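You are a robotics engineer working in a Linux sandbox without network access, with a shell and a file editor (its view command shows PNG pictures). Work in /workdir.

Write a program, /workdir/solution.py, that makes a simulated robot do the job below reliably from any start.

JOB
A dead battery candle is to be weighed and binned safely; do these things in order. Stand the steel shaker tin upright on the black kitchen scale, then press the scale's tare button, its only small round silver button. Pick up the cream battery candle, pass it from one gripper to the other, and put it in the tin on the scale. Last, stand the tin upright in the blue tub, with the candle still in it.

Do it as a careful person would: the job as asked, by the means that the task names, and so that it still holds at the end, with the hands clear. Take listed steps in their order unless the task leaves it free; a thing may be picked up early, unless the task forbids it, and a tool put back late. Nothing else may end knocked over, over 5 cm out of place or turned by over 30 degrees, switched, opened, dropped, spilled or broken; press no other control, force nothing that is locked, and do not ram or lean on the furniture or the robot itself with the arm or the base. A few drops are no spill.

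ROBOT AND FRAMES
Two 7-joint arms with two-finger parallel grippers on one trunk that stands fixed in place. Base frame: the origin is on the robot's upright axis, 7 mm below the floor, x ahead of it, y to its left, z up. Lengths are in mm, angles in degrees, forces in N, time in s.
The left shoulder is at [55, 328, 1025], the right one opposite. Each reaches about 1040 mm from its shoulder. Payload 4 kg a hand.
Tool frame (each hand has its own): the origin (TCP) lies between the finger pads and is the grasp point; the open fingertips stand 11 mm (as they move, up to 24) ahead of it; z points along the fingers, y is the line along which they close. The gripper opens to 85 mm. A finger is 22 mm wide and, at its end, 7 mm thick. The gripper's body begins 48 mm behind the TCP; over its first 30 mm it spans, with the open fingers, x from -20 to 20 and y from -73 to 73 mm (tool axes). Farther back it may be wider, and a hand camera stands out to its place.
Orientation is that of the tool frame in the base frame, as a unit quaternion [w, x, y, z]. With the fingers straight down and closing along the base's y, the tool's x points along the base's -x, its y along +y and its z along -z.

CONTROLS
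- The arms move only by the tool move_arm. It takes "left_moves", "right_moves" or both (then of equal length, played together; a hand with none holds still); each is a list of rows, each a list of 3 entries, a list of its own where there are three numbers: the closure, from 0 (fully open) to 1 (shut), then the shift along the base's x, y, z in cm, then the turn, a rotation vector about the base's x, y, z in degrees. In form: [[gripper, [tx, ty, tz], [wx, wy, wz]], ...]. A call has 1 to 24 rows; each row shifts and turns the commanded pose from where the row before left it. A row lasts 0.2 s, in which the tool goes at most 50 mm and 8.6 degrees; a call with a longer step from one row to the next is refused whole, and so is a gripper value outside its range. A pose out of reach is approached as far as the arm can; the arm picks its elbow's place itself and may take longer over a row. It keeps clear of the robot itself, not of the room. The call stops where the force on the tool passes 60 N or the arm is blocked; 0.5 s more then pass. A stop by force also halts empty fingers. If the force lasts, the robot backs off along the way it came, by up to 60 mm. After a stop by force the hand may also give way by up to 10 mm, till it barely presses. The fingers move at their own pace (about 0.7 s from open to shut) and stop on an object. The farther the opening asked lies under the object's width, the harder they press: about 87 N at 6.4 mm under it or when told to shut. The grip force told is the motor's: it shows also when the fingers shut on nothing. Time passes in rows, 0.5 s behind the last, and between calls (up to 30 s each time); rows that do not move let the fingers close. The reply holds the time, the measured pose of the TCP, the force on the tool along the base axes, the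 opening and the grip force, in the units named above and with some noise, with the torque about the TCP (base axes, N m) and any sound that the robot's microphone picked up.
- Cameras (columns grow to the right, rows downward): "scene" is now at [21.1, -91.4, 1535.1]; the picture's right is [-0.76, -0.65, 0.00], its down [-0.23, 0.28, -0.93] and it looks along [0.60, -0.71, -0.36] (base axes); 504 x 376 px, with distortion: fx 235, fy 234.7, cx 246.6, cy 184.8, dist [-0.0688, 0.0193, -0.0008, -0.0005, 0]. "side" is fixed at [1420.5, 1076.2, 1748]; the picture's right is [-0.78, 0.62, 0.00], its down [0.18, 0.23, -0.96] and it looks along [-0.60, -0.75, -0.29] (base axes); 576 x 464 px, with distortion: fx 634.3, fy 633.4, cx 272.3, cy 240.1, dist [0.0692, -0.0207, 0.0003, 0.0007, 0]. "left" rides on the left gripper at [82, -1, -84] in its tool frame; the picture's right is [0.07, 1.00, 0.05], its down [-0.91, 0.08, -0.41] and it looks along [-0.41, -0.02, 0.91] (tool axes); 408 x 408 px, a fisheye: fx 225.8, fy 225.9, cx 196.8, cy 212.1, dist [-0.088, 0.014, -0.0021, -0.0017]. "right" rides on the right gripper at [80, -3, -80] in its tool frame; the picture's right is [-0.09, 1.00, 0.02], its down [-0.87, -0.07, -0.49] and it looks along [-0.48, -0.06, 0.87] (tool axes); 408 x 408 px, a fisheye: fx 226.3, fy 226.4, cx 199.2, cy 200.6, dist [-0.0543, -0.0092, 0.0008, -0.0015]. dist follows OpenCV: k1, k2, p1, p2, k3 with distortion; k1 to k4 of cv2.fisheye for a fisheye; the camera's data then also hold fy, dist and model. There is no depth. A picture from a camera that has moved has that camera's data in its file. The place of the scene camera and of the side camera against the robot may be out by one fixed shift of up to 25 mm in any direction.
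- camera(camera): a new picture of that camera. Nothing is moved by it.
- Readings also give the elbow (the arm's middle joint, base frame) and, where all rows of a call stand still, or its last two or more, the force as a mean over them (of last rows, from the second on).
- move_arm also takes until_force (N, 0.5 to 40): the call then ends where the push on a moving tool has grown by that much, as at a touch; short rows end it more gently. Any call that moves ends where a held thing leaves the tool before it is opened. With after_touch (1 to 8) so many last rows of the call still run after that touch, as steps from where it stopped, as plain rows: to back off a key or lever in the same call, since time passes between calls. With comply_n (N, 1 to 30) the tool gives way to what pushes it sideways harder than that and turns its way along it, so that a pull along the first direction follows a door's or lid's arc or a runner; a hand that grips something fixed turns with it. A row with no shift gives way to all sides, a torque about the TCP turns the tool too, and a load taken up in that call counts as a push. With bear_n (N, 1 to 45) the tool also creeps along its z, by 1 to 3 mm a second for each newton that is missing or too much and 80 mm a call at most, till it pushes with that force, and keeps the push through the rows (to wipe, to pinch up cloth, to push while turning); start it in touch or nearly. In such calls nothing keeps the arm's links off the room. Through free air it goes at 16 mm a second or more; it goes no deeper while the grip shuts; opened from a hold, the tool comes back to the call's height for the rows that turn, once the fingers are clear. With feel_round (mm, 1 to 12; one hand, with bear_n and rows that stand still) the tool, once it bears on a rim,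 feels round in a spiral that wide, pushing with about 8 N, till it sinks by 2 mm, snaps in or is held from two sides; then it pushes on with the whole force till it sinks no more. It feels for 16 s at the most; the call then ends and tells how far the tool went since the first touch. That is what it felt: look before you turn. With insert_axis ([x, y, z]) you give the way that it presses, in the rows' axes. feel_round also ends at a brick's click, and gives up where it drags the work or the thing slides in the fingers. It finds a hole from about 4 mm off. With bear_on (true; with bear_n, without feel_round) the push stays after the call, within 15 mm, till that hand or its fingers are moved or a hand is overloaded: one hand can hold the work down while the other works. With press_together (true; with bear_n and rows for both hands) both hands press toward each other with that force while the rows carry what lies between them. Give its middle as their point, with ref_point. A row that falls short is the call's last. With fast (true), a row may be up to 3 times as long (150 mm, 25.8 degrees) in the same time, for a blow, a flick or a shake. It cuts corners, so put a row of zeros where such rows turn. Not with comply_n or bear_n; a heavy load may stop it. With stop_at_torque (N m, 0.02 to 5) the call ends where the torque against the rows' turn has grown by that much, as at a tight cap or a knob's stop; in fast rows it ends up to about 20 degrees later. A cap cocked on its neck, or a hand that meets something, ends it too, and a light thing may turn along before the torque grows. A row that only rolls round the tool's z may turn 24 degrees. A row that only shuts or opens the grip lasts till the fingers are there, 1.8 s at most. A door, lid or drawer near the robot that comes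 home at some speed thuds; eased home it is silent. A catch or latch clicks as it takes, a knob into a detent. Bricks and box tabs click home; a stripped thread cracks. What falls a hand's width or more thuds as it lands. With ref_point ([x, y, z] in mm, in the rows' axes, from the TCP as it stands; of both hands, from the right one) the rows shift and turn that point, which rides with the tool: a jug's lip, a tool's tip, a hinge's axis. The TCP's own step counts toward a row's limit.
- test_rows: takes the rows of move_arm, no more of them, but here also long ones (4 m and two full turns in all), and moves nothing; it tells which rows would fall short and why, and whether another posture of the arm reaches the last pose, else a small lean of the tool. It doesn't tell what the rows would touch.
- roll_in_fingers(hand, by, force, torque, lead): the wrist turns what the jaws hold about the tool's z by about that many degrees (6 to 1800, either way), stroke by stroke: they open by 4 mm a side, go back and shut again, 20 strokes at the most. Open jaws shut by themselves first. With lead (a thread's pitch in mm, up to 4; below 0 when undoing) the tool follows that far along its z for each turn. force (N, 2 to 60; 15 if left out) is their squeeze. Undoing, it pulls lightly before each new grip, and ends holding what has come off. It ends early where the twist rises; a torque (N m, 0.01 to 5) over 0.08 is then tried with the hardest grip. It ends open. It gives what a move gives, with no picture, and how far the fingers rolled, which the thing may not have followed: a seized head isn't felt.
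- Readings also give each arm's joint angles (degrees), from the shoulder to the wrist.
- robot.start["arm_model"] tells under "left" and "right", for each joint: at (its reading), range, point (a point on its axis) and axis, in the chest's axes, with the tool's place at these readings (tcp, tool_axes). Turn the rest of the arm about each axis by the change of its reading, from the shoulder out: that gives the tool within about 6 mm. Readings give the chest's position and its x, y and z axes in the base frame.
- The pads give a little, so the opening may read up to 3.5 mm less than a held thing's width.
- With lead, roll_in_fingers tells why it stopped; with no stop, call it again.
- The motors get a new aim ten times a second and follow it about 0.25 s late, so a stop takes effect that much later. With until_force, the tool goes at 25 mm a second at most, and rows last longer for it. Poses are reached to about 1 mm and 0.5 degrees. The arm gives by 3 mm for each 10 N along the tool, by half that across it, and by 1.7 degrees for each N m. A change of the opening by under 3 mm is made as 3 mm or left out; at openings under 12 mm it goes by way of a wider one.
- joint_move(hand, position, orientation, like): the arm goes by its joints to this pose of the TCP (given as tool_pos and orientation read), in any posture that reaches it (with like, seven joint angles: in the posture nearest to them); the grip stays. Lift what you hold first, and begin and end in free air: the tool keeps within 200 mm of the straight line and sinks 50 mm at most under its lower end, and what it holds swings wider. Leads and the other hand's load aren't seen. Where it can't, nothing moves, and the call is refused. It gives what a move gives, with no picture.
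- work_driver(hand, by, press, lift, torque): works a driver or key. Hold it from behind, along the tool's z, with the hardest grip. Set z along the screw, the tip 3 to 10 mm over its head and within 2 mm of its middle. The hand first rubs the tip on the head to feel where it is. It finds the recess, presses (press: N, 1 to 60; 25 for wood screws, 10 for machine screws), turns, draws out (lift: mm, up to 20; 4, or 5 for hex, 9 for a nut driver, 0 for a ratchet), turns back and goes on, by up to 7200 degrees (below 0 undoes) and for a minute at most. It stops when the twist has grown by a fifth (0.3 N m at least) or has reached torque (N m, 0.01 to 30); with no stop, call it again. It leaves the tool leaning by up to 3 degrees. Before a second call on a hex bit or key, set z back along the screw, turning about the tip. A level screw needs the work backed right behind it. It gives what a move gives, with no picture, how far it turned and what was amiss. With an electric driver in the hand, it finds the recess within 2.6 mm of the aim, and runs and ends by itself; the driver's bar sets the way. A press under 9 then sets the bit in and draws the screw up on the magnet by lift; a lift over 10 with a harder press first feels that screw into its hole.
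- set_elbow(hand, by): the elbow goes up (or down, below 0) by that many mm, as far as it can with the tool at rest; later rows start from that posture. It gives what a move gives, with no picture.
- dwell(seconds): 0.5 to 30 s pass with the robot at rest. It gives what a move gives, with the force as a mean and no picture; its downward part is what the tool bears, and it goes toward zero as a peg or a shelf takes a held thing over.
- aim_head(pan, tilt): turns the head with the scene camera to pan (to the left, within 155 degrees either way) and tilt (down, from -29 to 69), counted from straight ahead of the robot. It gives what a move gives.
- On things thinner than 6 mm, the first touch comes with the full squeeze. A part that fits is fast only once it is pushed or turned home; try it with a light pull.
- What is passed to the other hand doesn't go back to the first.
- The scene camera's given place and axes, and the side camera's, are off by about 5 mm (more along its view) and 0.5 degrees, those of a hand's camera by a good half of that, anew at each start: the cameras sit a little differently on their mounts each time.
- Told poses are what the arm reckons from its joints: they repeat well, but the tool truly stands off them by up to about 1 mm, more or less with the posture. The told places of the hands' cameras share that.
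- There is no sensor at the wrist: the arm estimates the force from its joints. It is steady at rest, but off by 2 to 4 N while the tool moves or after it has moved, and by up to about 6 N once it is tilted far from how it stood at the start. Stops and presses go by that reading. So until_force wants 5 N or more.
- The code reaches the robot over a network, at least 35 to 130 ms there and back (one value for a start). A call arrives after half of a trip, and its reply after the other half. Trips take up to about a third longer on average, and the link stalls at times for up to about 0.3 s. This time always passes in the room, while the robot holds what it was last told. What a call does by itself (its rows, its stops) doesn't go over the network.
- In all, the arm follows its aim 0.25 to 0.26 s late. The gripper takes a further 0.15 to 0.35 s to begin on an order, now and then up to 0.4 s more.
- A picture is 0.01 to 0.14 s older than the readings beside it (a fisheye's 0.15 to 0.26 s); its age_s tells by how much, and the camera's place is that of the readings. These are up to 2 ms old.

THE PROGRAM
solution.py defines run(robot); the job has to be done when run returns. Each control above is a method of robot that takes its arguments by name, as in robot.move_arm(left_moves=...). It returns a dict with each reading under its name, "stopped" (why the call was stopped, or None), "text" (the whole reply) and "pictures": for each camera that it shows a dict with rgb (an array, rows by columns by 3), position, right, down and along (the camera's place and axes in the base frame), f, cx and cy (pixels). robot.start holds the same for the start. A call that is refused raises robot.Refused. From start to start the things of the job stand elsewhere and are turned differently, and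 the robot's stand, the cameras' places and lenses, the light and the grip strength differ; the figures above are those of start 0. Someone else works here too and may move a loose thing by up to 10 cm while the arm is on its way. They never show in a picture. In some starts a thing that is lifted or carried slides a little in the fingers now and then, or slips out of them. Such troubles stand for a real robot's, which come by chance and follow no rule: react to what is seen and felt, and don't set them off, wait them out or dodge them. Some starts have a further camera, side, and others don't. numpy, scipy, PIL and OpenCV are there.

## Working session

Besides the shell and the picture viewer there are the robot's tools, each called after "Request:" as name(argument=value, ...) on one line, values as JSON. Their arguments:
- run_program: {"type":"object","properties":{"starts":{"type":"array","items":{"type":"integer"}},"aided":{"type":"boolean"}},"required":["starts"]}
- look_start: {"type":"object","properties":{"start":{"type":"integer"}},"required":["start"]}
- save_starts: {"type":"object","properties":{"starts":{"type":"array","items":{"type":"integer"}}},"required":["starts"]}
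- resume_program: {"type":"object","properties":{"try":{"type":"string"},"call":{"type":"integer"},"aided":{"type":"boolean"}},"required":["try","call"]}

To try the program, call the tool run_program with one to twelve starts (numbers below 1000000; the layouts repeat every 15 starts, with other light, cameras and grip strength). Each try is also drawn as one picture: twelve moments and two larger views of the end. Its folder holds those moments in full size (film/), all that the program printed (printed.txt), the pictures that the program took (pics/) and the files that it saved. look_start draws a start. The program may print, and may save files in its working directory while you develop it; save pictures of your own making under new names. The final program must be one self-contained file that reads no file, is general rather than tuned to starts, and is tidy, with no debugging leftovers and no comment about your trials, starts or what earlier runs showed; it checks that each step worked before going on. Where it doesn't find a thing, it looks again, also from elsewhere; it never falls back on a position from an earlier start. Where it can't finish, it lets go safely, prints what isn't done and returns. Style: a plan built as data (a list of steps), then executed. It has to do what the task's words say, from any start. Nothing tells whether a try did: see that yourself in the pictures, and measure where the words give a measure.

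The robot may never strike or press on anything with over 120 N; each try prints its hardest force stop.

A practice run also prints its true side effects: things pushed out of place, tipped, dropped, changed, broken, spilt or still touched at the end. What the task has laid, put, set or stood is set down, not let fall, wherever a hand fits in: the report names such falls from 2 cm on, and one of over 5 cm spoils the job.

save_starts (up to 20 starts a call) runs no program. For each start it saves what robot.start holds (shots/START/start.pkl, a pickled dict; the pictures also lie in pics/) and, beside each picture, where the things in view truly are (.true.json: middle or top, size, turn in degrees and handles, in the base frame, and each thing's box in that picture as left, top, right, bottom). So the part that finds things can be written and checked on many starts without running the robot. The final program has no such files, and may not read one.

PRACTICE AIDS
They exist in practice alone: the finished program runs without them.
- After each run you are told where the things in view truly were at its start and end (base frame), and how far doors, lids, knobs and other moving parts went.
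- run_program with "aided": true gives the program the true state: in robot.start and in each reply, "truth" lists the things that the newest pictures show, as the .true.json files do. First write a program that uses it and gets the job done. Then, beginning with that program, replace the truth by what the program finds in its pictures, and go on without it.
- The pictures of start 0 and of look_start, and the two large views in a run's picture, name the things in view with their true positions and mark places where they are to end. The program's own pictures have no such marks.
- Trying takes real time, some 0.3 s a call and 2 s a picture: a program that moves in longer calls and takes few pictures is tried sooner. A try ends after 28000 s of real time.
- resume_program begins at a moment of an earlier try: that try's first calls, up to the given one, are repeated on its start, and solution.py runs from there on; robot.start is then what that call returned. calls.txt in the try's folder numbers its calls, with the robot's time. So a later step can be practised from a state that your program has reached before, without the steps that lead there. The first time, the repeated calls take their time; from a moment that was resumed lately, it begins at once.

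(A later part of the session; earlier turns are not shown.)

```bash
cd /workdir && ls runs | tail -20 && cat runs/017_start53/log.txt | cut -c1-260 | head -120
```

```text
016_start53
016_start54
016_start55
016_start56
016_start57
016_start58
016_start59
016_start60
016_start61
016_start62
016_start63
016_start66
017_start42
017_start47
017_start50
017_start52
017_start53
017_start55
017_start56
017_start58
## FAULT drop_tin
1 find_things/survey/stand_back/travel r 7.3 [511.4, -586.7, 1379.9] q [-22, -3, 6, 71, 0, 58, 0] F [-1.3, 0.9, 2.7] op 85.1 0.1  
3 PIC 0 right find_things/survey/look tin[784, -309, 1121]/0 dle[953, 258, 1095]/0
4 find_things/survey/stand_back/travel l 16.0 [532.6, 113.4, 1379.5] q [31, -3, 6, 71, 0, 57, 0] F [-0.8, 1.1, 0.5] op 85.1 0.1  
6 PIC 1 left find_things/survey/look tin[784, -309, 1121]/0 dle[953, 258, 1095]/0
7 find_things/survey/stand_back/travel r 19.5 [579.7, -345.7, 1379.7] q [-9, -2, -6, 70, 0, 58, 0] F [-1.1, 1.2, -1.2] op 85.1 0.0  
9 PIC 2 right find_things/survey/look tin[784, -309, 1121]/0 dle[953, 258, 1095]/0
10 PIC 3 scene find_things/find_counter tin[784, -309, 1121]/0 dle[953, 258, 1095]/0
SEE counter blue tub pic 3 [ 921.6 -658.7 1060.2] err  q 0.75 
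11 find_things/survey/stand_back/travel r 23.0 [572.2, -159.8, 1359.8] q [1, 0, -16, 72, 0, 54, 0] F [0.1, -0.6, -2.4] op 85.1 0.1  
13 PIC 4 right find_things/survey/look tin[784, -309, 1121]/0 dle[953, 258, 1095]/0 ale[886, -93, 1063]/0
14 find_things/survey/stand_back/travel l 26.2 [599.6, 315.3, 1359.8] q [19, -1, 17, 73, 0, 54, 0] F [-1.0, 1.0, 0.6] op 85.1 0.1  
16 PIC 5 left find_things/survey/look tin[784, -309, 1121]/0 dle[953, 258, 1095]/0 ale[886, -93, 1063]/0
17 find_things/survey/stand_back/travel r 29.0 [601.6, -472.8, 1360.8] q [-14, 1, 0, 70, 0, 54, 0] F [0.2, -0.4, -0.3] op 85.1 0.1  
19 PIC 6 right find_things/survey/look tin[784, -309, 1121]/0 dle[953, 258, 1095]/0 ale[886, -93, 1063]/0
SEE scale0 scale pic 6 [ 795.4  -85.  1056.6] err [-1.2  3.9  3.6 -0.2] q 0.55 
20 find_things/find_scale/inspect/travel r 33.8 [662.8, -7.6, 1262.3] q [26, 27, -2, 43, 1, 69, 0] F [0.0, -0.7, 0.1] op 85.1 0.0  
22 PIC 7 right find_things/find_scale/inspect/look tin[784, -309, 1121]/0 dle[953, 258, 1095]/0 ale[886, -93, 1063]/0
23 find_things/find_scale/inspect/travel r 37.3 [739.5, -249.7, 1262.7] q [6, 27, 0, 43, 0, 70, 0] F [-1.3, -0.1, -0.7] op 85.1 0.1  
25 PIC 8 right find_things/find_scale/inspect/look tin[784, -309, 1121]/0 dle[953, 258, 1095]/0 ale[886, -93, 1063]/0
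SEE scale1 scale pic 8 [ 796.2  -86.3 1055.2] err [-0.4  2.6  2.2  0.4] q 0.57 103.5
SEE seek blue tub pic 8 [ 924.4 -658.7 1059.5] err [-0.6  3.3  6.5 -0.7] q 0.81 True
SEE seek tin pic 8 [ 784.4 -307.1 1056.5] err [0.4 1.9 3.5 0. ] q 0.56 True
SEE seek candle pic 8 [ 946.4  258.6 1059.9] err [-6.6  0.6  6.9  0. ] q 0.59 True
## Done: find the things
26 stand_tin/stand_back/travel l 46.8 [513.9, 74.6, 1355.4] q [31, -4, 1, 77, 0, 53, 0] F [-0.2, 1.6, 1.0] op 85.1 0.0  
27 stand_tin/find_tin_on/locate/inspect/travel r 49.3 [652.4, -412.6, 1259.2] q [-4, 5, 4, 83, -2, 38, 2] F [0.5, -0.6, 0.9] op 85.1 0.0  
29 PIC 9 right stand_tin/find_tin_on/locate/inspect/look tin[784, -309, 1121]/0 dle[953, 258, 1095]/0 ale[886, -93, 1063]/0
30 stand_tin/find_tin_on/locate/inspect/travel r 52.7 [646.1, -209.2, 1259.1] q [7, 5, -4, 83, 0, 38, 0] F [-0.7, 0.3, 0.5] op 85.1 0.0  
32 PIC 10 right stand_tin/find_tin_on/locate/inspect/look tin[784, -309, 1121]/0 dle[953, 258, 1095]/0 ale[886, -93, 1063]/0
SEE seek tin pic 10 [ 784.5 -307.6 1057.1] err [0.5 1.4 4.1 0. ] q 0.65 True
33 stand_tin/find_tin_on/locate/inspect/travel r 56.8 [719.1, -228.8, 1258.5] q [9, 21, 1, 56, 0, 60, 0] F [1.2, -1.2, 0.0] op 85.1 0.0  
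35 PIC 11 right stand_tin/find_tin_on/locate/inspect/look tin[784, -309, 1121]/0 dle[953, 258, 1095]/0 ale[886, -93, 1063]/0
36 stand_tin/find_tin_on/locate/inspect/travel r 60.2 [660.6, -39.5, 1258.7] q [25, 21, 0, 55, 0, 60, 0] F [-0.5, -0.1, -2.1] op 85.1 0.0  
38 PIC 12 right stand_tin/find_tin_on/locate/inspect/look tin[784, -309, 1121]/0 dle[953, 258, 1095]/0 ale[886, -93, 1063]/0
SEE seek scale pic 12 [ 796.8  -86.4 1056. ] err [0.2 2.4 3.  0.1] q 0.60 True
39 stand_tin/reach_for/travel r 65.1 [684.0, -310.8, 1258.3] q [3, 5, 2, 93, -2, 19, 1] F [-1.2, 0.3, -0.3] op 85.1 0.1  
40 stand_tin/reach_for/move/glide r 66.5 [698.4, -309.0, 1178.7] q [2, 9, 1, 102, -2, 3, 2] F [-0.8, -0.7, -2.1] op 85.1 0.0  
42 PIC 13 right stand_tin/reach_for/look tin[836, -377, 1121]/0 dle[953, 258, 1095]/0 ale[886, -93, 1063]/0
SEE confirm tin pic 13 [ 800.9 -311.3 1055.2] err [-35.1  65.7   2.2   0. ] q 0.09 15.6
## Trying to stand the tin on the scale: the tin is no longer seen where it was
43 let_go_safely/grip r 68.6 [698.4, -309.4, 1178.7] q [2, 9, 1, 102, -2, 4, 2] F [-0.3, -0.2, -1.9] op 85.1 0.0  
45 let_go_safely/rise/move/glide r 71.2 [640.7, -311.1, 1207.3] q [4, 0, 2, 107, 0, 8, 0] F [0.4, 1.3, -2.0] op 85.1 0.0  
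47 let_go_safely/rise/move/glide r 73.1 [640.8, -311.3, 1258.9] q [4, 0, 2, 99, 0, 18, 0] F [0.8, 0.4, -1.7] op 85.1 0.1  
49 let_go_safely/grip r 75.1 [640.8, -311.3, 1258.5] q [4, 0, 2, 99, 0, 18, 0] F [0.4, 0.0, -1.6] op 85.1 0.1  
51 let_go_safely/grip l 77.9 [512.5, 74.9, 1355.3] q [31, -4, 1, 77, 0, 53, 0] F [0.2, 1.6, 0.6] op 85.1 0.2  
53 let_go_safely/grip l 79.9 [512.4, 73.8, 1355.4] q [31, -4, 1, 77, 0, 53, 0] F [-0.2, 1.7, 0.6] op 85.1 0.0  
55 stand_tin/stand_back/travel l 81.7 [512.4, 73.8, 1355.4] q [31, -4, 1, 77, 0, 53, 0] F [-0.3, 1.6, 0.6] op 85.1 0.0  
56 stand_tin/find_tin_on/locate/inspect/travel r 83.4 [654.0, -414.5, 1259.2] q [-8, 5, 0, 83, 0, 38, 0] F [-0.2, -0.2, 0.4] op 85.1 0.1  
58 PIC 14 right stand_tin/find_tin_on/locate/inspect/look tin[836, -377, 1121]/0 dle[953, 258, 1095]/0 ale[886, -93, 1063]/0
59 stand_tin/find_tin_on/locate/inspect/travel r 86.3 [646.9, -208.7, 1259.2] q [9, 5, -1, 83, 0, 38, 0] F [-0.2, -0.8, -1.7] op 85.1 0.0  
61 PIC 15 right stand_tin/find_tin_on/locate/inspect/look tin[836, -377, 1121]/0 dle[953, 258, 1095]/0 ale[886, -93, 1063]/0
SEE seek tin pic 15 [ 838.1 -375.3 1056.6] err [2.1 1.7 3.6 0. ] q 0.67 True
62 stand_tin/find_tin_on/locate/inspect/travel r 89.6 [720.7, -228.4, 1258.0] q [8, 21, 0, 56, 0, 60, 0] F [-0.6, 0.9, 0.6] op 85.1 0.2  
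64 PIC 16 right stand_tin/find_tin_on/locate/inspect/look tin[836, -377, 1121]/0 dle[953, 258, 1095]/0 ale[886, -93, 1063]/0
65 stand_tin/find_tin_on/locate/inspect/travel r 92.4 [661.1, -38.8, 1258.4] q [25, 21, 0, 56, 0, 60, 0] F [1.0, -0.1, -1.2] op 85.1 0.0  
67 PIC 17 right stand_tin/find_tin_on/locate/inspect/look tin[836, -377, 1121]/0 dle[953, 258, 1095]/0 ale[886, -93, 1063]/0
SEE seek scale pic 17 [ 796.7  -86.6 1056.1] err [0.1 2.2 3.1 0.1] q 0.61 True
68 stand_tin/reach_for/travel r 96.5 [737.7, -369.9, 1258.7] q [-2, 12, 1, 84, -2, 20, 1] F [0.6, 1.8, -0.7] op 85.1 0.0  
69 stand_tin/reach_for/move/glide r 97.9 [752.2, -369.3, 1177.9] q [-3, 16, 0, 93, -2, 6, 2] F [-0.2, 0.0, -1.1] op 85.1 0.1  
71 PIC 18 right stand_tin/reach_for/look tin[836, -377, 1121]/0 dle[953, 258, 1095]/0 ale[886, -93, 1063]/0
SEE confirm tin pic 18 [ 839.8 -377.1 1055.2] err [ 3.8 -0.1  2.2  0. ] q 0.68 1.7
72 stand_tin/reach_for/move/glide r 100.0 [788.5, -374.4, 1165.0] q [-3, 22, 0, 88, -2, 6, 2] F [0.4, 0.1, -0.2] op 85.1 0.0  
74 PIC 19 right stand_tin/reach_for/look tin[836, -377, 1121]/0 dle[953, 258, 1095]/0 ale[886, -93, 1063]/0
SEE confirm tin pic 19 [ 838.5 -377.1 1055.2] err [ 2.5 -0.1  2.2  0. ] q 0.65 1.3
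75 stand_tin/reach_for/move/glide r 103.7 [831.2, -377.1, 1146.4] q [-4, 28, 0, 81, -2, 7, 2] F [0.2, -0.5, 0.4] op 85.1 0.0  
77 PIC 20 right stand_tin/reach_for/look tin[836, -377, 1121]/0 dle[953, 258, 1095]/0 ale[886, -93, 1063]/0
SEE confirm tin pic 20 [ 837.8 -377.4 1055.2] err [ 1.8 -0.4  2.2  0. ] q 0.58 0.7
78 stand_tin/reach_for/move/glide r 105.6 [831.3, -377.1, 1146.6] q [-3, 28, 0, 81, -2, 7, 2] F [0.0, -0.2, 0.2] op 85.1 0.0  
80 stand_tin/clasp/grip r 108.5 [831.2, -377.2, 1146.8] q [-3, 28, 0, 81, -2, 7, 2] F [0.4, 0.0, 0.5] op 74.9 42.5  
SEE clasp tin pic 20 [ 837.8 -377.4 1055.2] err [ 0.8 -0.4  2.2  0. ] q 41.80 1.3
82 stand_tin/carry/move/glide r 111.1 [830.9, -377.1, 1186.6] q [-2, 26, 1, 76, -2, 13, 1] F [0.1, 1.7, -3.3] op 74.9 41.6  
84 PIC 21 right stand_tin/look tin[836, -377, 1161]/0 dle[953, 258, 1095]/0 ale[886, -93, 1063]/0
SEE gauge tin pic 21 [ 836.9 -377.5 1096.4] err [ 0.9 -0.5  3.4  0.3] q 0.63 [-0.3  0.4  1.2  0.2]
85 stand_tin/gauge/blink/grip r 113.8 [830.8, -376.8, 1187.1] q [-2, 26, 1, 76, -2, 13, 1] F [-0.7, 1.4, -0.9] op 85.1 0.2  
87 stand_tin/carry/move/glide r 116.1 [830.8, -376.7, 1187.4] q [-2, 26, 1, 76, -2, 13, 1] F [-0.2, 1.2, 1.0] op 80.6 68.6  
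89 stand_tin/carry/move/glide r 119.3 [858.3, -237.1, 1187.6] q [6, 31, 0, 69, -1, 16, 1] F [-0.7, -0.1, 2.8] op 80.6 68.5  
91 stand_tin/carry/move/glide r 122.5 [886.1, -98.9, 1188.1] q [15, 39, 0, 54, 0, 22, 0] F [-1.8, -2.1, 3.3] op 80.6 68.9  
93 stand_tin/carry/move/glide r 124.2 [885.8, -96.7, 1188.0] q [15, 39, 0, 54, 0, 22, 0] F [-1.0, -2.0, 3.4] op 80.6 69.2  
95 stand_tin/carry/move/glide r 126.0 [886.6, -95.9, 1187.8] q [15, 39, 0, 54, 0, 22, 0] F [-1.4, -1.1, 4.9] op 80.6 69.0  
97 PIC 22 right stand_tin/look tin[885, -96, 1121]/1 dle[953, 258, 1095]/0 ale[901, 21, 1063]/0
SEE gauge tin pic 22 [ 885.6  -96.1 1056. ] err [ 0.6 -0.1  3.   1.7] q 0.61 [ -7.6  -2.2 -41.4   0.9]
98 PIC 23 right stand_tin/look tin[885, -96, 1121]/1 dle[953, 258, 1095]/0 ale[901, 21, 1063]/0
99 PIC 24 left stand_tin/look tin[885, -96, 1121]/1 dle[953, 258, 1095]/0 ale[901, 21, 1063]/0
SEE seek scale pic 24 [ 812.4   30.6 1055.2] err [0.5 0.8 2.2 0.3] q 0.58 True
100 stand_tin/carry/move/glide r 130.4 [900.1, 14.0, 1221.1] q [21, 50, -1, 27, 0, 38, 0] F [-0.3, 1.3, -2.7] op 80.6 68.3  
102 stand_tin/carry/move/glide r 132.2 [900.2, 12.5, 1227.2] q [21, 50, 0, 27, 0, 38, 0] F [-0.2, 0.2, -3.4] op 80.6 68.9  
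104 stand_tin/touch_down/glide r 134.8 [899.8, 13.1, 1218.8] q [21, 49, 0, 30, 0, 36, 0] F [-1.7, -0.7, -1.6] op 80.6 68.0  
105 stand_tin/touch_down/glide r 137.9 [899.2, 13.6, 1206.9] q [21, 48, 0, 34, 0, 32, 0] F [-1.9, 0.1, -0.7] op 80.6 68.7 stopped in row 13 (right hand): the force on the tool changed by as much as was asked; the commanded pose now lies on the row's line, as f
106 stand_tin/let_go/grip r 139.3 [899.1, 13.5, 1206.4] q [22, 48, 0, 34, 1, 33, -1] F [-1.3, 0.5, -1.0] op 85.1 0.0  
108 stand_tin/find_tin_on/locate/inspect/rise/move/glide r 142.1 [844.6, -8.4, 1234.5] q [22, 37, 0, 50, 1, 27, -1] F [0.4, 0.4, 0.2] op 85.1 0.0  
110 stand_tin/find_tin_on/locate/inspect/rise/move/glide r 144.0 [844.6, -8.0, 1258.0] q [22, 37, 0, 45, 1, 32, -1] F [0.1, 0.9, -0.8] op 85.1 0.0  
112 stand_tin/find_tin_on/locate/inspect/travel r 146.7 [808.8, -133.8, 1259.9] q [14, 30, 0, 48, 0, 47, 0] F [-1.9, 1.6, 1.1] op 85.1 0.0  
114 PIC 25 right stand_tin/find_tin_on/locate/inspect/look tin[887, -109, 1089]/86 dle[953, 258, 1095]/0 ale[904, 102, 1063]/0
115 stand_tin/find_tin_on/locate/inspect/travel r 149.9 [731.6, 54.1, 1260.1] q [29, 30, 0, 48, 0, 47, 0] F [0.7, 0.6, -1.9] op 85.1 0.1  
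117 PIC 26 right stand_tin/find_tin_on/locate/inspect/look tin[887, -109, 1089]/86 dle[953, 258, 1095]/0 ale[904, 102, 1063]/0
SEE seek tin pic 26 [1061.7   21.7 1073.7] err [174.7 130.7  36.7  86. ] q 0.14 False
118 stand_tin/find_tin_on/locate/inspect/travel r 154.3 [710.4, -64.3, 1265.8] q [21, 14, 0, 82, 0, 16, 1] F [0.3, 1.2, -0.5] op 85.1 0.1  
120 PIC 27 right stand_tin/find_tin_on/locate/inspect/look tin[887, -109, 1089]/86 dle[953, 258, 1095]/0 ale[904, 102, 1063]/0
SEE seek tin pic 27 [1062.6   21.3 1072.5] err [175.6 130.3  35.5  86. ] q 0.13 False
121 stand_tin/find_tin_on/locate/survey/stand_back/travel r 158.8 [511.4, -586.9, 1354.9] q [-27, -4, 2, 77, 0, 52, 0] F [-0.7, 0.1, -0.5] op 85.1 0.1  
123 PIC 28 right stand_tin/find_tin_on/locate/survey/look tin[887, -109, 1089]/86 dle[953, 258, 1095]/0 ale[904, 102, 1063]/0
124 stand_tin/find_tin_on/locate/survey/stand_back/travel l 161.0 [532.8, 114.2, 1355.0] q [28, -4, 4, 77, 0, 53, 0] F [-0.8, 0.2, 0.0] op 85.1 0.1  
126 PIC 29 left stand_tin/find_tin_on/locate/survey/look tin[887, -109, 1089]/86 dle[953, 258, 1095]/0 ale[904, 102, 1063]/0
127 stand_tin/find_tin_on/locate/survey/stand_back/travel r 164.8 [579.6, -344.8, 1354.6] q [-3, -4, -1, 77, 0, 53, 0] F [-0.7, 2.7, -0.4] op 85.1 0.0  
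129 PIC 30 right stand_tin/find_tin_on/locate/survey/look tin[887, -109, 1089]/86 dle[953, 258, 1095]/0 ale[904, 102, 1063]/0
SEE seek tin pic 30 [1151.6 1517.7  950.6] err [ 264.6 1626.7  -86.4   86. ] q 0.48 False
130 stand_tin/find_tin_on/locate/inspect/travel r 170.4 [808.8, -133.9, 1259.3] q [13, 31, -1, 48, 1, 47, 0] F [-0.4, -0.5, -0.1] op 85.1 0.0  
132 PIC 31 right stand_tin/find_tin_on/locate/inspect/look tin[887, -109, 1089]/86 dle[953, 258, 1095]/0 ale[904, 102, 1063]/0
133 stand_tin/find_tin_on/locate/inspect/travel r 172.9 [730.9, 56.0, 1260.0] q [29, 30, 0, 49, 0, 46, 0] F [0.9, -1.6, -1.6] op 85.1 0.1  
135 PIC 32 right stand_tin/find_tin_on/locate/inspect/look tin[887, -109, 1089]/86 dle[953, 258, 1095]/0 ale[904, 102, 1063]/0
SEE seek tin pic 32 [1066.4   39.5 1033. ] err [179.4 148.5  -4.   86. ] q 0.17 False
136 stand_tin/find_tin_on/locate/inspect/travel r 177.3 [710.2, -64.2, 1265.9] q [21, 14, 0, 82, -1, 16, 1] F [1.1, 1.2, -1.6] op 85.1 0.2  
138 PIC 33 right stand_tin/find_tin_on/locate/inspect/look tin[887, -109, 1089]/86 dle[953, 258, 1095]/0 ale[904, 102, 1063]/0
SEE seek tin pic 33 [1062.2   21.7 1072. ] err [175.2 130.7  35.   86. ] q 0.12 False
139 stand_tin/find_tin_on/locate/survey/stand_back/travel r 181.5 [572.6, -159.0, 1354.9] q [19, -1, 1, 74, 0, 53, 0] F [2.6, 1.8, -2.2] op 85.1 0.0  
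141 PIC 34 right stand_tin/find_tin_on/locate/survey/look tin[887, -109, 1089]/86 dle[953, 258, 1095]/0 ale[904, 102, 1063]/0
142 stand_tin/find_tin_on/locate/survey/stand_back/travel l 185.0 [599.6, 314.2, 1355.3] q [5, -1, 3, 74, 0, 53, 0] F [0.2, 0.7, 1.0] op 85.1 0.0  
144 PIC 35 left stand_tin/find_tin_on/locate/survey/look tin[887, -109, 1089]/86 dle[953, 258, 1095]/0 ale[904, 102, 1063]/0
145 stand_tin/find_tin_on/locate/survey/stand_back/travel r 188.4 [601.9, -471.3, 1355.0] q [1, 0, 17, 72, 0, 52, 0] F [0.3, 0.0, 0.6] op 85.1 0.0  
```

```bash
cd /workdir && cat dev/p3_robot.py
```

```text
# ----------------------------------------------------------------------------------------- arms

UPPER_ARM, FOREARM, WRIST = 420.8, 314.4, 309.5
STRETCH = 726                                # longest comfortable way from the shoulder to the wrist
WIDE = 85                                    # the gripper's full opening
SQUEEZE = 5                                  # how far under a thing's width the fingers are sent to hold it
TCP = np.zeros(3)
EYE = np.array([82.0, 0.0, -82.0])           # about where a hand's camera sits, in tool axes
HAND_BALLS = np.array([[0, 0, -10, 25], [0, 50, -65, 25], [0, -50, -65, 25], [82, 0, -90, 35],
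                       *([0, 0, z, 50] for z in range(-110, -320, -50))], float)
HAND_OUTLINE = np.vstack([grid([8, -20], [-50, 0, 50]), grid([-50, -85], [-72, 0, 72])])


class Trouble(Exception):
    """Something didn't go as meant; the step may be tried again."""


def toe(opening):
    """The lowest corner of the fingers of a dipped hand, in tool axes."""
    return np.array([-11.0, 0.0, fingertip(opening)])


class Arm:
    """One arm with its gripper and its camera."""

    def __init__(self, cell, hand):
        self.cell, self.hand, self.side = cell, hand, 1 if hand == "left" else -1
        self.shoulder = np.array(cell.reading["chest position"], float) + [60, 330 * self.side, 0]
        self.closure = 0.0
        self.mount_error = None
        self.held = None      # the thing in the fingers
        self.foot = None      # where its foot is, in tool axes
        self.pitch = None     # the hand's pitch at which it is upright

    @property
    def position(self):
        return np.array(self.cell.reading[self.hand + "_tool_pos"], float)

    @property
    def axes(self):
        return Rotation.from_quat(np.roll(self.cell.reading[self.hand + "_orientation"], -1)).as_matrix()

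    @property
    def opening(self):
        return float(np.clip(self.cell.reading[self.hand + "_opening"], 0, WIDE))

    @property
    def squeezing(self):
        return self.cell.reading[self.hand + "_grasp_force"] > 5

    @property
    def load(self):
        """Where the foot of the held thing is."""
        return self.position + self.axes @ self.foot

    def bearing(self, place):
        return float(yaw_of(place[:2] - self.shoulder[:2]))

    def stretch(self, position, axes):
        return float(np.linalg.norm(position - WRIST * axes[:, 2] - self.shoulder))

    def facing(self, place, point, pitch, yaw=None):
        """Tool axes with which a point of the tool reaches a place, flatter than pitch only if need be."""
        for flatter in np.arange(pitch, -10, -1):
            axes = tool_axes(self.bearing(place) if yaw is None else yaw, flatter)
            if self.stretch(place - axes @ point, axes) < STRETCH:
                return axes
        raise Trouble(f"{np.round(place)} is out of the {self.hand} arm's reach")

    def posture(self, position, axes):
        """Joint angles that reach a pose with the elbow up."""
        wrist = position - WRIST * axes[:, 2] - self.shoulder
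        span = np.clip(np.linalg.norm(wrist), 200, UPPER_ARM + FOREARM - 1)
        spread = np.arccos((UPPER_ARM ** 2 + span ** 2 - FOREARM ** 2) / (2 * UPPER_ARM * span))
        lean = np.degrees(np.arccos(wrist[2] / np.linalg.norm(wrist)) - spread)
        bend = np.degrees(np.arccos((span ** 2 - UPPER_ARM ** 2 - FOREARM ** 2) / (2 * UPPER_ARM * FOREARM)))
        forearm = Rotation.from_euler("ZY", [yaw_of(wrist), lean + bend], degrees=True).as_matrix()
        hand = forearm.T @ axes * [-1, -1, 1]
        twist = (yaw_of(hand[:, 2]) + 90) % 180 - 90 if abs(hand[1, 2]) > 0.05 else 0.0
        flex = np.degrees(np.arctan2(hand[:, 2] @ heading(twist), hand[2, 2]))
        roll = np.degrees(np.arctan2(hand[1, 0] - hand[0, 1], hand[0, 0] + hand[1, 1])) - twist
        angles = -self.side * yaw_of(wrist), lean, 0, bend, self.side * twist, flex, self.side * roll
        return [float(angle) for angle in angles]

    def travel(self, position, axes):
        """Go through free air by the joints, into the elbow-up posture."""
        self.cell.call("joint_move", hand=self.hand, position=position.tolist(), like=self.posture(position, axes),
                       orientation=np.roll(Rotation.from_matrix(axes).as_quat(), 1).tolist())

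    def glide(self, position, axes, stride, **options):
        """Go straight toward a pose in rows of at most stride; gives the last reply."""
        shift, turn = position - self.position, Rotation.from_matrix(axes @ self.axes.T).as_rotvec(degrees=True)
        count = int(max(np.linalg.norm(shift) / stride, np.linalg.norm(turn) / min(8, stride / 4))) + 1
        row = [self.closure, (shift / count / 10).tolist(), (turn / count).tolist()]
        for done in range(0, count, 24):
            reply = self.cell.call("move_arm", **{self.hand + "_moves": [row] * min(24, count - done)}, **options)
            self.check_hold()
            if reply["stopped"]:
                break
        return reply

    def check_hold(self):
        if self.held and not self.squeezing:
            raise Trouble(f"the {self.part_with().name} has left the {self.hand} hand")

    def move(self, position, axes=None, stride=25, **options):
        """Go straight to a pose and check that the tool is there."""
        axes = self.axes if axes is None else axes
        for _ in range(3):
            stopped = self.glide(position, axes, stride, **options)["stopped"]
            if stopped:
                raise Trouble(f"the {self.hand} arm was stopped: {stopped}")
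            self.cell.settle()
            error = np.linalg.norm(self.position - position)
            if error < 1.5:
                return
        if error > 5:
            raise Trouble(f"the {self.hand} arm stays {error:.0f} mm short of its aim")

    def grip(self, opening):
        self.closure = float(np.clip(1 - opening / WIDE, 0, 1))
        self.cell.call("move_arm", **{self.hand + "_moves": [[self.closure, [0, 0, 0], [0, 0, 0]]] * 2})
        self.cell.settle()

    def clasp(self, thing, pose):
        """Close the fingers a little under a thing's width, and check that they meet it there."""
        height = (self.position[2] + 12 - pose[2]) / pose[3]
        width = 2 * pose[3] * np.interp(height, [0, thing.HEIGHT], [thing.FOOT_RADIUS, thing.RADIUS])
        self.grip(width - SQUEEZE)
        log('clasp', thing, pose, self.cell.reading[self.hand + "_grasp_force"], self.opening - width)  #DEV
        if not self.squeezing or self.opening > width + SQUEEZE:
            self.grip(width + 14)
            raise Trouble(f"the {self.hand} hand didn't close on the {thing.name}")
        self.held, self.pitch = thing, pitch_of(self.axes)
        self.foot = (pose[:3] - self.position) @ self.axes * [1, 0, 1]

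    def carry(self, place, axes=None, stride=20, **options):
        """Bring the foot of the held thing to a place; head-on and upright unless axes are given."""
        axes = self.facing(place, self.foot, self.pitch) if axes is None else axes
        self.move(place - axes @ self.foot, axes, stride, **options)

    def touch_down(self, place):
        """Lower the held thing until it is borne; gives how far above the place that is."""
        axes = self.facing(place + 14 * UP, self.foot, self.pitch)
        for height, stride, force in ((14, 8, 9), (-35, 2, 7)):
            if self.glide(place + height * UP - axes @ self.foot, axes, stride, until_force=force)["stopped"]:
                return self.load[2] - place[2]
        raise Trouble(f"nothing bears the {self.held.name}")

    def part_with(self):
        """Note that the held thing stays about where it is."""
        thing, self.held = self.held, None
        self.cell.poses[thing][:3] = self.load
        return thing

    def let_go(self, play):
        self.part_with()
        self.grip(self.opening + play)

    def rise(self):
        """Take the hand and what it holds up clear of the things on the counter; an empty hand draws back first."""
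        if self.held:
            height = self.cell.hover - 28
            if self.load[2] < height - 10:
                self.carry(np.append(self.load[:2], height), stride=10)
        elif self.position[2] < self.cell.hover - 10:
            self.move(self.position - 65 * self.axes[:, 2], stride=13)
            above = np.append(self.position[:2], max(self.cell.hover, self.position[2]))
            self.move(above, self.facing(above, TCP, pitch_of(self.axes), yaw_of(self.axes[:, 2])), stride=45)

    def blockers(self):
        """Convex clouds of points that cover the gripper and what it holds."""
        parts, thing = gripper_parts(self.opening), self.held
        if thing:
            rings = circle(thing.FOOT_RADIUS + 3, 0, 12)[0], circle(thing.RADIUS + 4, thing.HEIGHT, 24)[0]
            parts.append(self.foot + self.cell.size * np.vstack(rings) @ tool_axes(0, self.pitch))
        return [self.position + part @ self.axes.T for part in parts]

    def look(self, subject=None, masked=True):
        """A picture from this hand's camera, with both grippers masked out unless told otherwise."""
        self.cell.settle()
        picture = self.cell.robot.camera(camera=self.hand)["pictures"][self.hand]
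        if self.mount_error is None and self.opening > WIDE - 1:
            self.mount_error = mount_error(picture, self.position, self.axes)
        shift = 0.0 if self.mount_error is None else self.axes @ self.mount_error
        blockers = self.cell.left.blockers() + self.cell.right.blockers() if masked else ()
        return View(picture, shift, blockers, subject)

    def inspect(self, subject, aside, back):
        """Take the camera to a place short of the subject and to one side of it, and look."""
        yaw = self.bearing(subject)
        eye = subject - back * heading(yaw) + aside * heading(yaw + 90)
        eye[2] = self.cell.hover + np.linalg.norm(EYE) + (20 if self.held else 0)
        dip = np.degrees(np.arctan2(eye[2] - subject[2], back))
        axes = self.facing(eye, EYE, np.clip(dip - 16, 15, 55))
        self.rise()
        self.travel(eye - axes @ EYE, axes)
        return self.look(subject)

    def stand_back(self, yaw, radius=520, height=None):
        """Hold the empty hand high and near the trunk, with its camera on the counter."""
        height = self.cell.counter + 300 if height is None else height
        self.travel(np.append((self.shoulder + radius * heading(yaw))[:2], height), tool_axes(yaw, 36))


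# ---------------------------------------------------------------------------- what the robot knows

FREE_DEPTH = 140    # things are carried within this distance of the counter's edge, in front of the clutter

# Rounds of pictures, each as (hand, yaw from the head's, distance from the shoulder).
SURVEYS = (
    (("right", -20, 520), ("left", -15, 520), ("right", 8, 520)),
    (("right", 28, 540), ("left", 8, 540), ("right", -5, 560)),
    (("right", -45, 480), ("left", -35, 500), ("left", 35, 480), ("right", 15, 400)),
    (("left", 65, 480), ("right", 50, 450), ("right", -75, 480), ("left", 0, 400)),
)


class Cell:
    """The robot, and where it has last seen each thing."""

    def __init__(self, robot):
        self.robot, self.reading, self.at_rest = robot, robot.start, True
        self.left, self.right = Arm(self, "left"), Arm(self, "right")
        self.ahead = robot.start["head pan, tilt"][0]
        self.poses = {}
        self.counter = self.edge = None
        self.size = 1.0

    def call(self, control, **arguments):
        self.reading, self.at_rest = getattr(self.robot, control)(**arguments), control == "dwell"
        return self.reading

    def settle(self):
        """Pictures are older than the readings beside them, so both are taken at rest."""
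        if not self.at_rest:
            self.call("dwell", seconds=0.5)

    @property
    def hover(self):
        """The height of a TCP whose hand clears the tin on the scale."""
        return self.counter + (SCALE.HEIGHT + TIN.HEIGHT) * self.size + 50

    def depth(self, places):
        """How far places lie behind the counter's near edge."""
        return places[..., :2] @ self.edge[0][:2] - self.edge[1]

    def seat(self, base):
        """Where a thing stands in the middle of the scale's pan or of the tub's floor."""
        return spot(self.poses[base], base.SEAT)

    def tin_stands_on(self, base):
        pose = self.poses[base]
        offset = self.poses[TIN][:3] - self.seat(base)
        across = np.abs([offset @ heading(pose[4]), offset @ heading(pose[4] + 90)])
        return abs(offset[2]) < 7 and bool((across < pose[3] * np.array(base.SEAT_HALF)).all())

    def tin_clearance(self, position, axes):
        """The gap between the tin and a hand in the given pose."""
        offsets = position + HAND_BALLS[:, :3] @ axes.T - spot(self.poses[TIN], TIN.HEIGHT * UP)
        beside = np.maximum(np.hypot(offsets[:, 0], offsets[:, 1]) - TIN.RADIUS * self.size, 0)
        return float((np.hypot(beside, np.maximum(offsets[:, 2], 0)) - HAND_BALLS[:, 3]).min())

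    def room(self, places, thing):
        """How far places are from the footprints of all things but the given one."""
        gaps = []
        for other, pose in self.poses.items():
            if other is not thing:
                local = ((places - pose[:3]) @ frames(pose[None])[0].T)[:, :2] / pose[3] - other.MIDDLE
                gaps.append(pose[3] * (np.abs(local) - other.HALF).max(1))
        return np.min(gaps, 0)

    def free_places(self, thing, near):
        """Places on the counter about a point, and how unfit each is for bringing a thing there."""
        places = places_about(near, 420, 15)
        places = np.column_stack([places, np.full(len(places), self.counter)])
        depth, radius = self.depth(places), thing.RADIUS * self.size
        lacks = 60 - depth, depth - FREE_DEPTH, (radius + 40 - self.room(places, thing)) / 2
        return places, 0.1 * np.hypot(*(places - near)[:, :2].T) + 2 * np.maximum(lacks, 0).sum(0)

    def survey(self, stations):
        """Pictures from the hands, held high above anything that stands on a counter."""
        views = []
        for hand, turn, radius in stations:
            arm = getattr(self, hand)
            height = arm.shoulder[2] + 355 if self.counter is None else None
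            try:
                arm.stand_back(self.ahead + turn, radius, height)
            except self.robot.Refused:
                continue
            if arm.opening < WIDE - 1 and not arm.held:
                arm.grip(WIDE)
            views.append(arm.look())
        return views

    def within_reach(self, spacing):
        places = places_about(np.zeros(2), 1400, spacing)
        nearest = np.min([np.hypot(*(places - arm.shoulder[:2]).T) for arm in (self.left, self.right)], 0)
        return places[(nearest > 350) & (nearest < 1080) & (places @ heading(self.ahead)[:2] > 0)]

    def supports(self, thing):
        """The heights at which a thing may stand."""
        levels = [0] if thing in (TUB, SCALE) else [0, SCALE.HEIGHT]
        return self.counter + self.size * np.array(levels, float)

    def seek(self, thing, views, radius=None, doubt=3):
        """Search pictures for a thing, about its last place or everywhere, and note where it is."""
        if radius is None:
            places, guesses = self.within_reach(1.4 * thing.spacing), []
        else:
            places, guesses = places_about(self.poses[thing], radius, thing.spacing), [self.poses[thing]]
        pose, quality = search(thing, views, places, self.supports(thing), self.size, doubt, guesses)
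        support = min(self.supports(thing), key=lambda height: abs(height - pose[2]))
        found = quality > thing.least and abs(support - pose[2]) < 12
        log('seek', thing, pose, quality, found)  #DEV
        if found:
            self.poses[thing] = fit(thing, views, np.r_[pose[:2], support, pose[3:]], [3, 3, 0, 0, 1], rounds=8)[0]
        return found

    def locate(self, thing, arm):
        """Measure a thing from nearby. If it isn't there, look from elsewhere, and then over the whole counter."""
        for stations in SURVEYS[:3]:
            views, subject = [], spot(np.r_[self.poses[thing][:2], self.counter, self.poses[thing][3:]], thing.focus)
            short = max(0, level_distance(subject, arm.shoulder) - 900)
            for aside, back in ((-100, 150), (100, 150), (0, 240)):
                views.append(arm.inspect(subject, aside, back + short))
                if len(views) > 1 and self.seek(thing, views, 170):
                    return views
            if self.seek(thing, views + self.survey(stations)):
                print(f"The {thing.name} is found again.")
        raise Trouble(f"the {thing.name} is not to be seen standing anywhere")

    def confirm(self, thing, *views, unhidden=0.85):
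        """Check that a thing, of which the hand may hide a part, is still at its place, and refine that place."""
        known = self.poses[thing]
        pose, _ = fit(thing, views, known, [4, 4, 0, 0, 1], slack=2.0, rounds=4)
        pose, quality = fit(thing, views, pose, [2, 2, 0, 0, 1], rounds=8)
        log('confirm', thing, pose, quality, level_distance(pose, known))  #DEV
        if quality < unhidden * thing.least or level_distance(pose, known) > 10:
            raise Trouble(f"the {thing.name} is no longer seen where it was")
        self.poses[thing] = pose
        return pose

    def gauge(self, arm, *views):
        """Measure the thing in a hand anew, since it may have slid or swung in the fingers."""
        thing, pitch = arm.held, pitch_of(arm.axes)
        expected = np.r_[arm.load, self.size, yaw_of(arm.axes[:, 2]), pitch - arm.pitch]
        pose, quality = fit_held(thing, views, expected, arm.position)
        log('gauge', thing, pose, quality, (pose - expected)[[0, 1, 2, 5]])  #DEV
        if quality < 0.8 * thing.least:
            raise Trouble(f"the {thing.name} doesn't sit as it should in the {arm.hand} hand")
        arm.foot, arm.pitch = (pose[:3] - arm.position) @ arm.axes * [1, 0, 1], pitch - pose[5]
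        return pose
```

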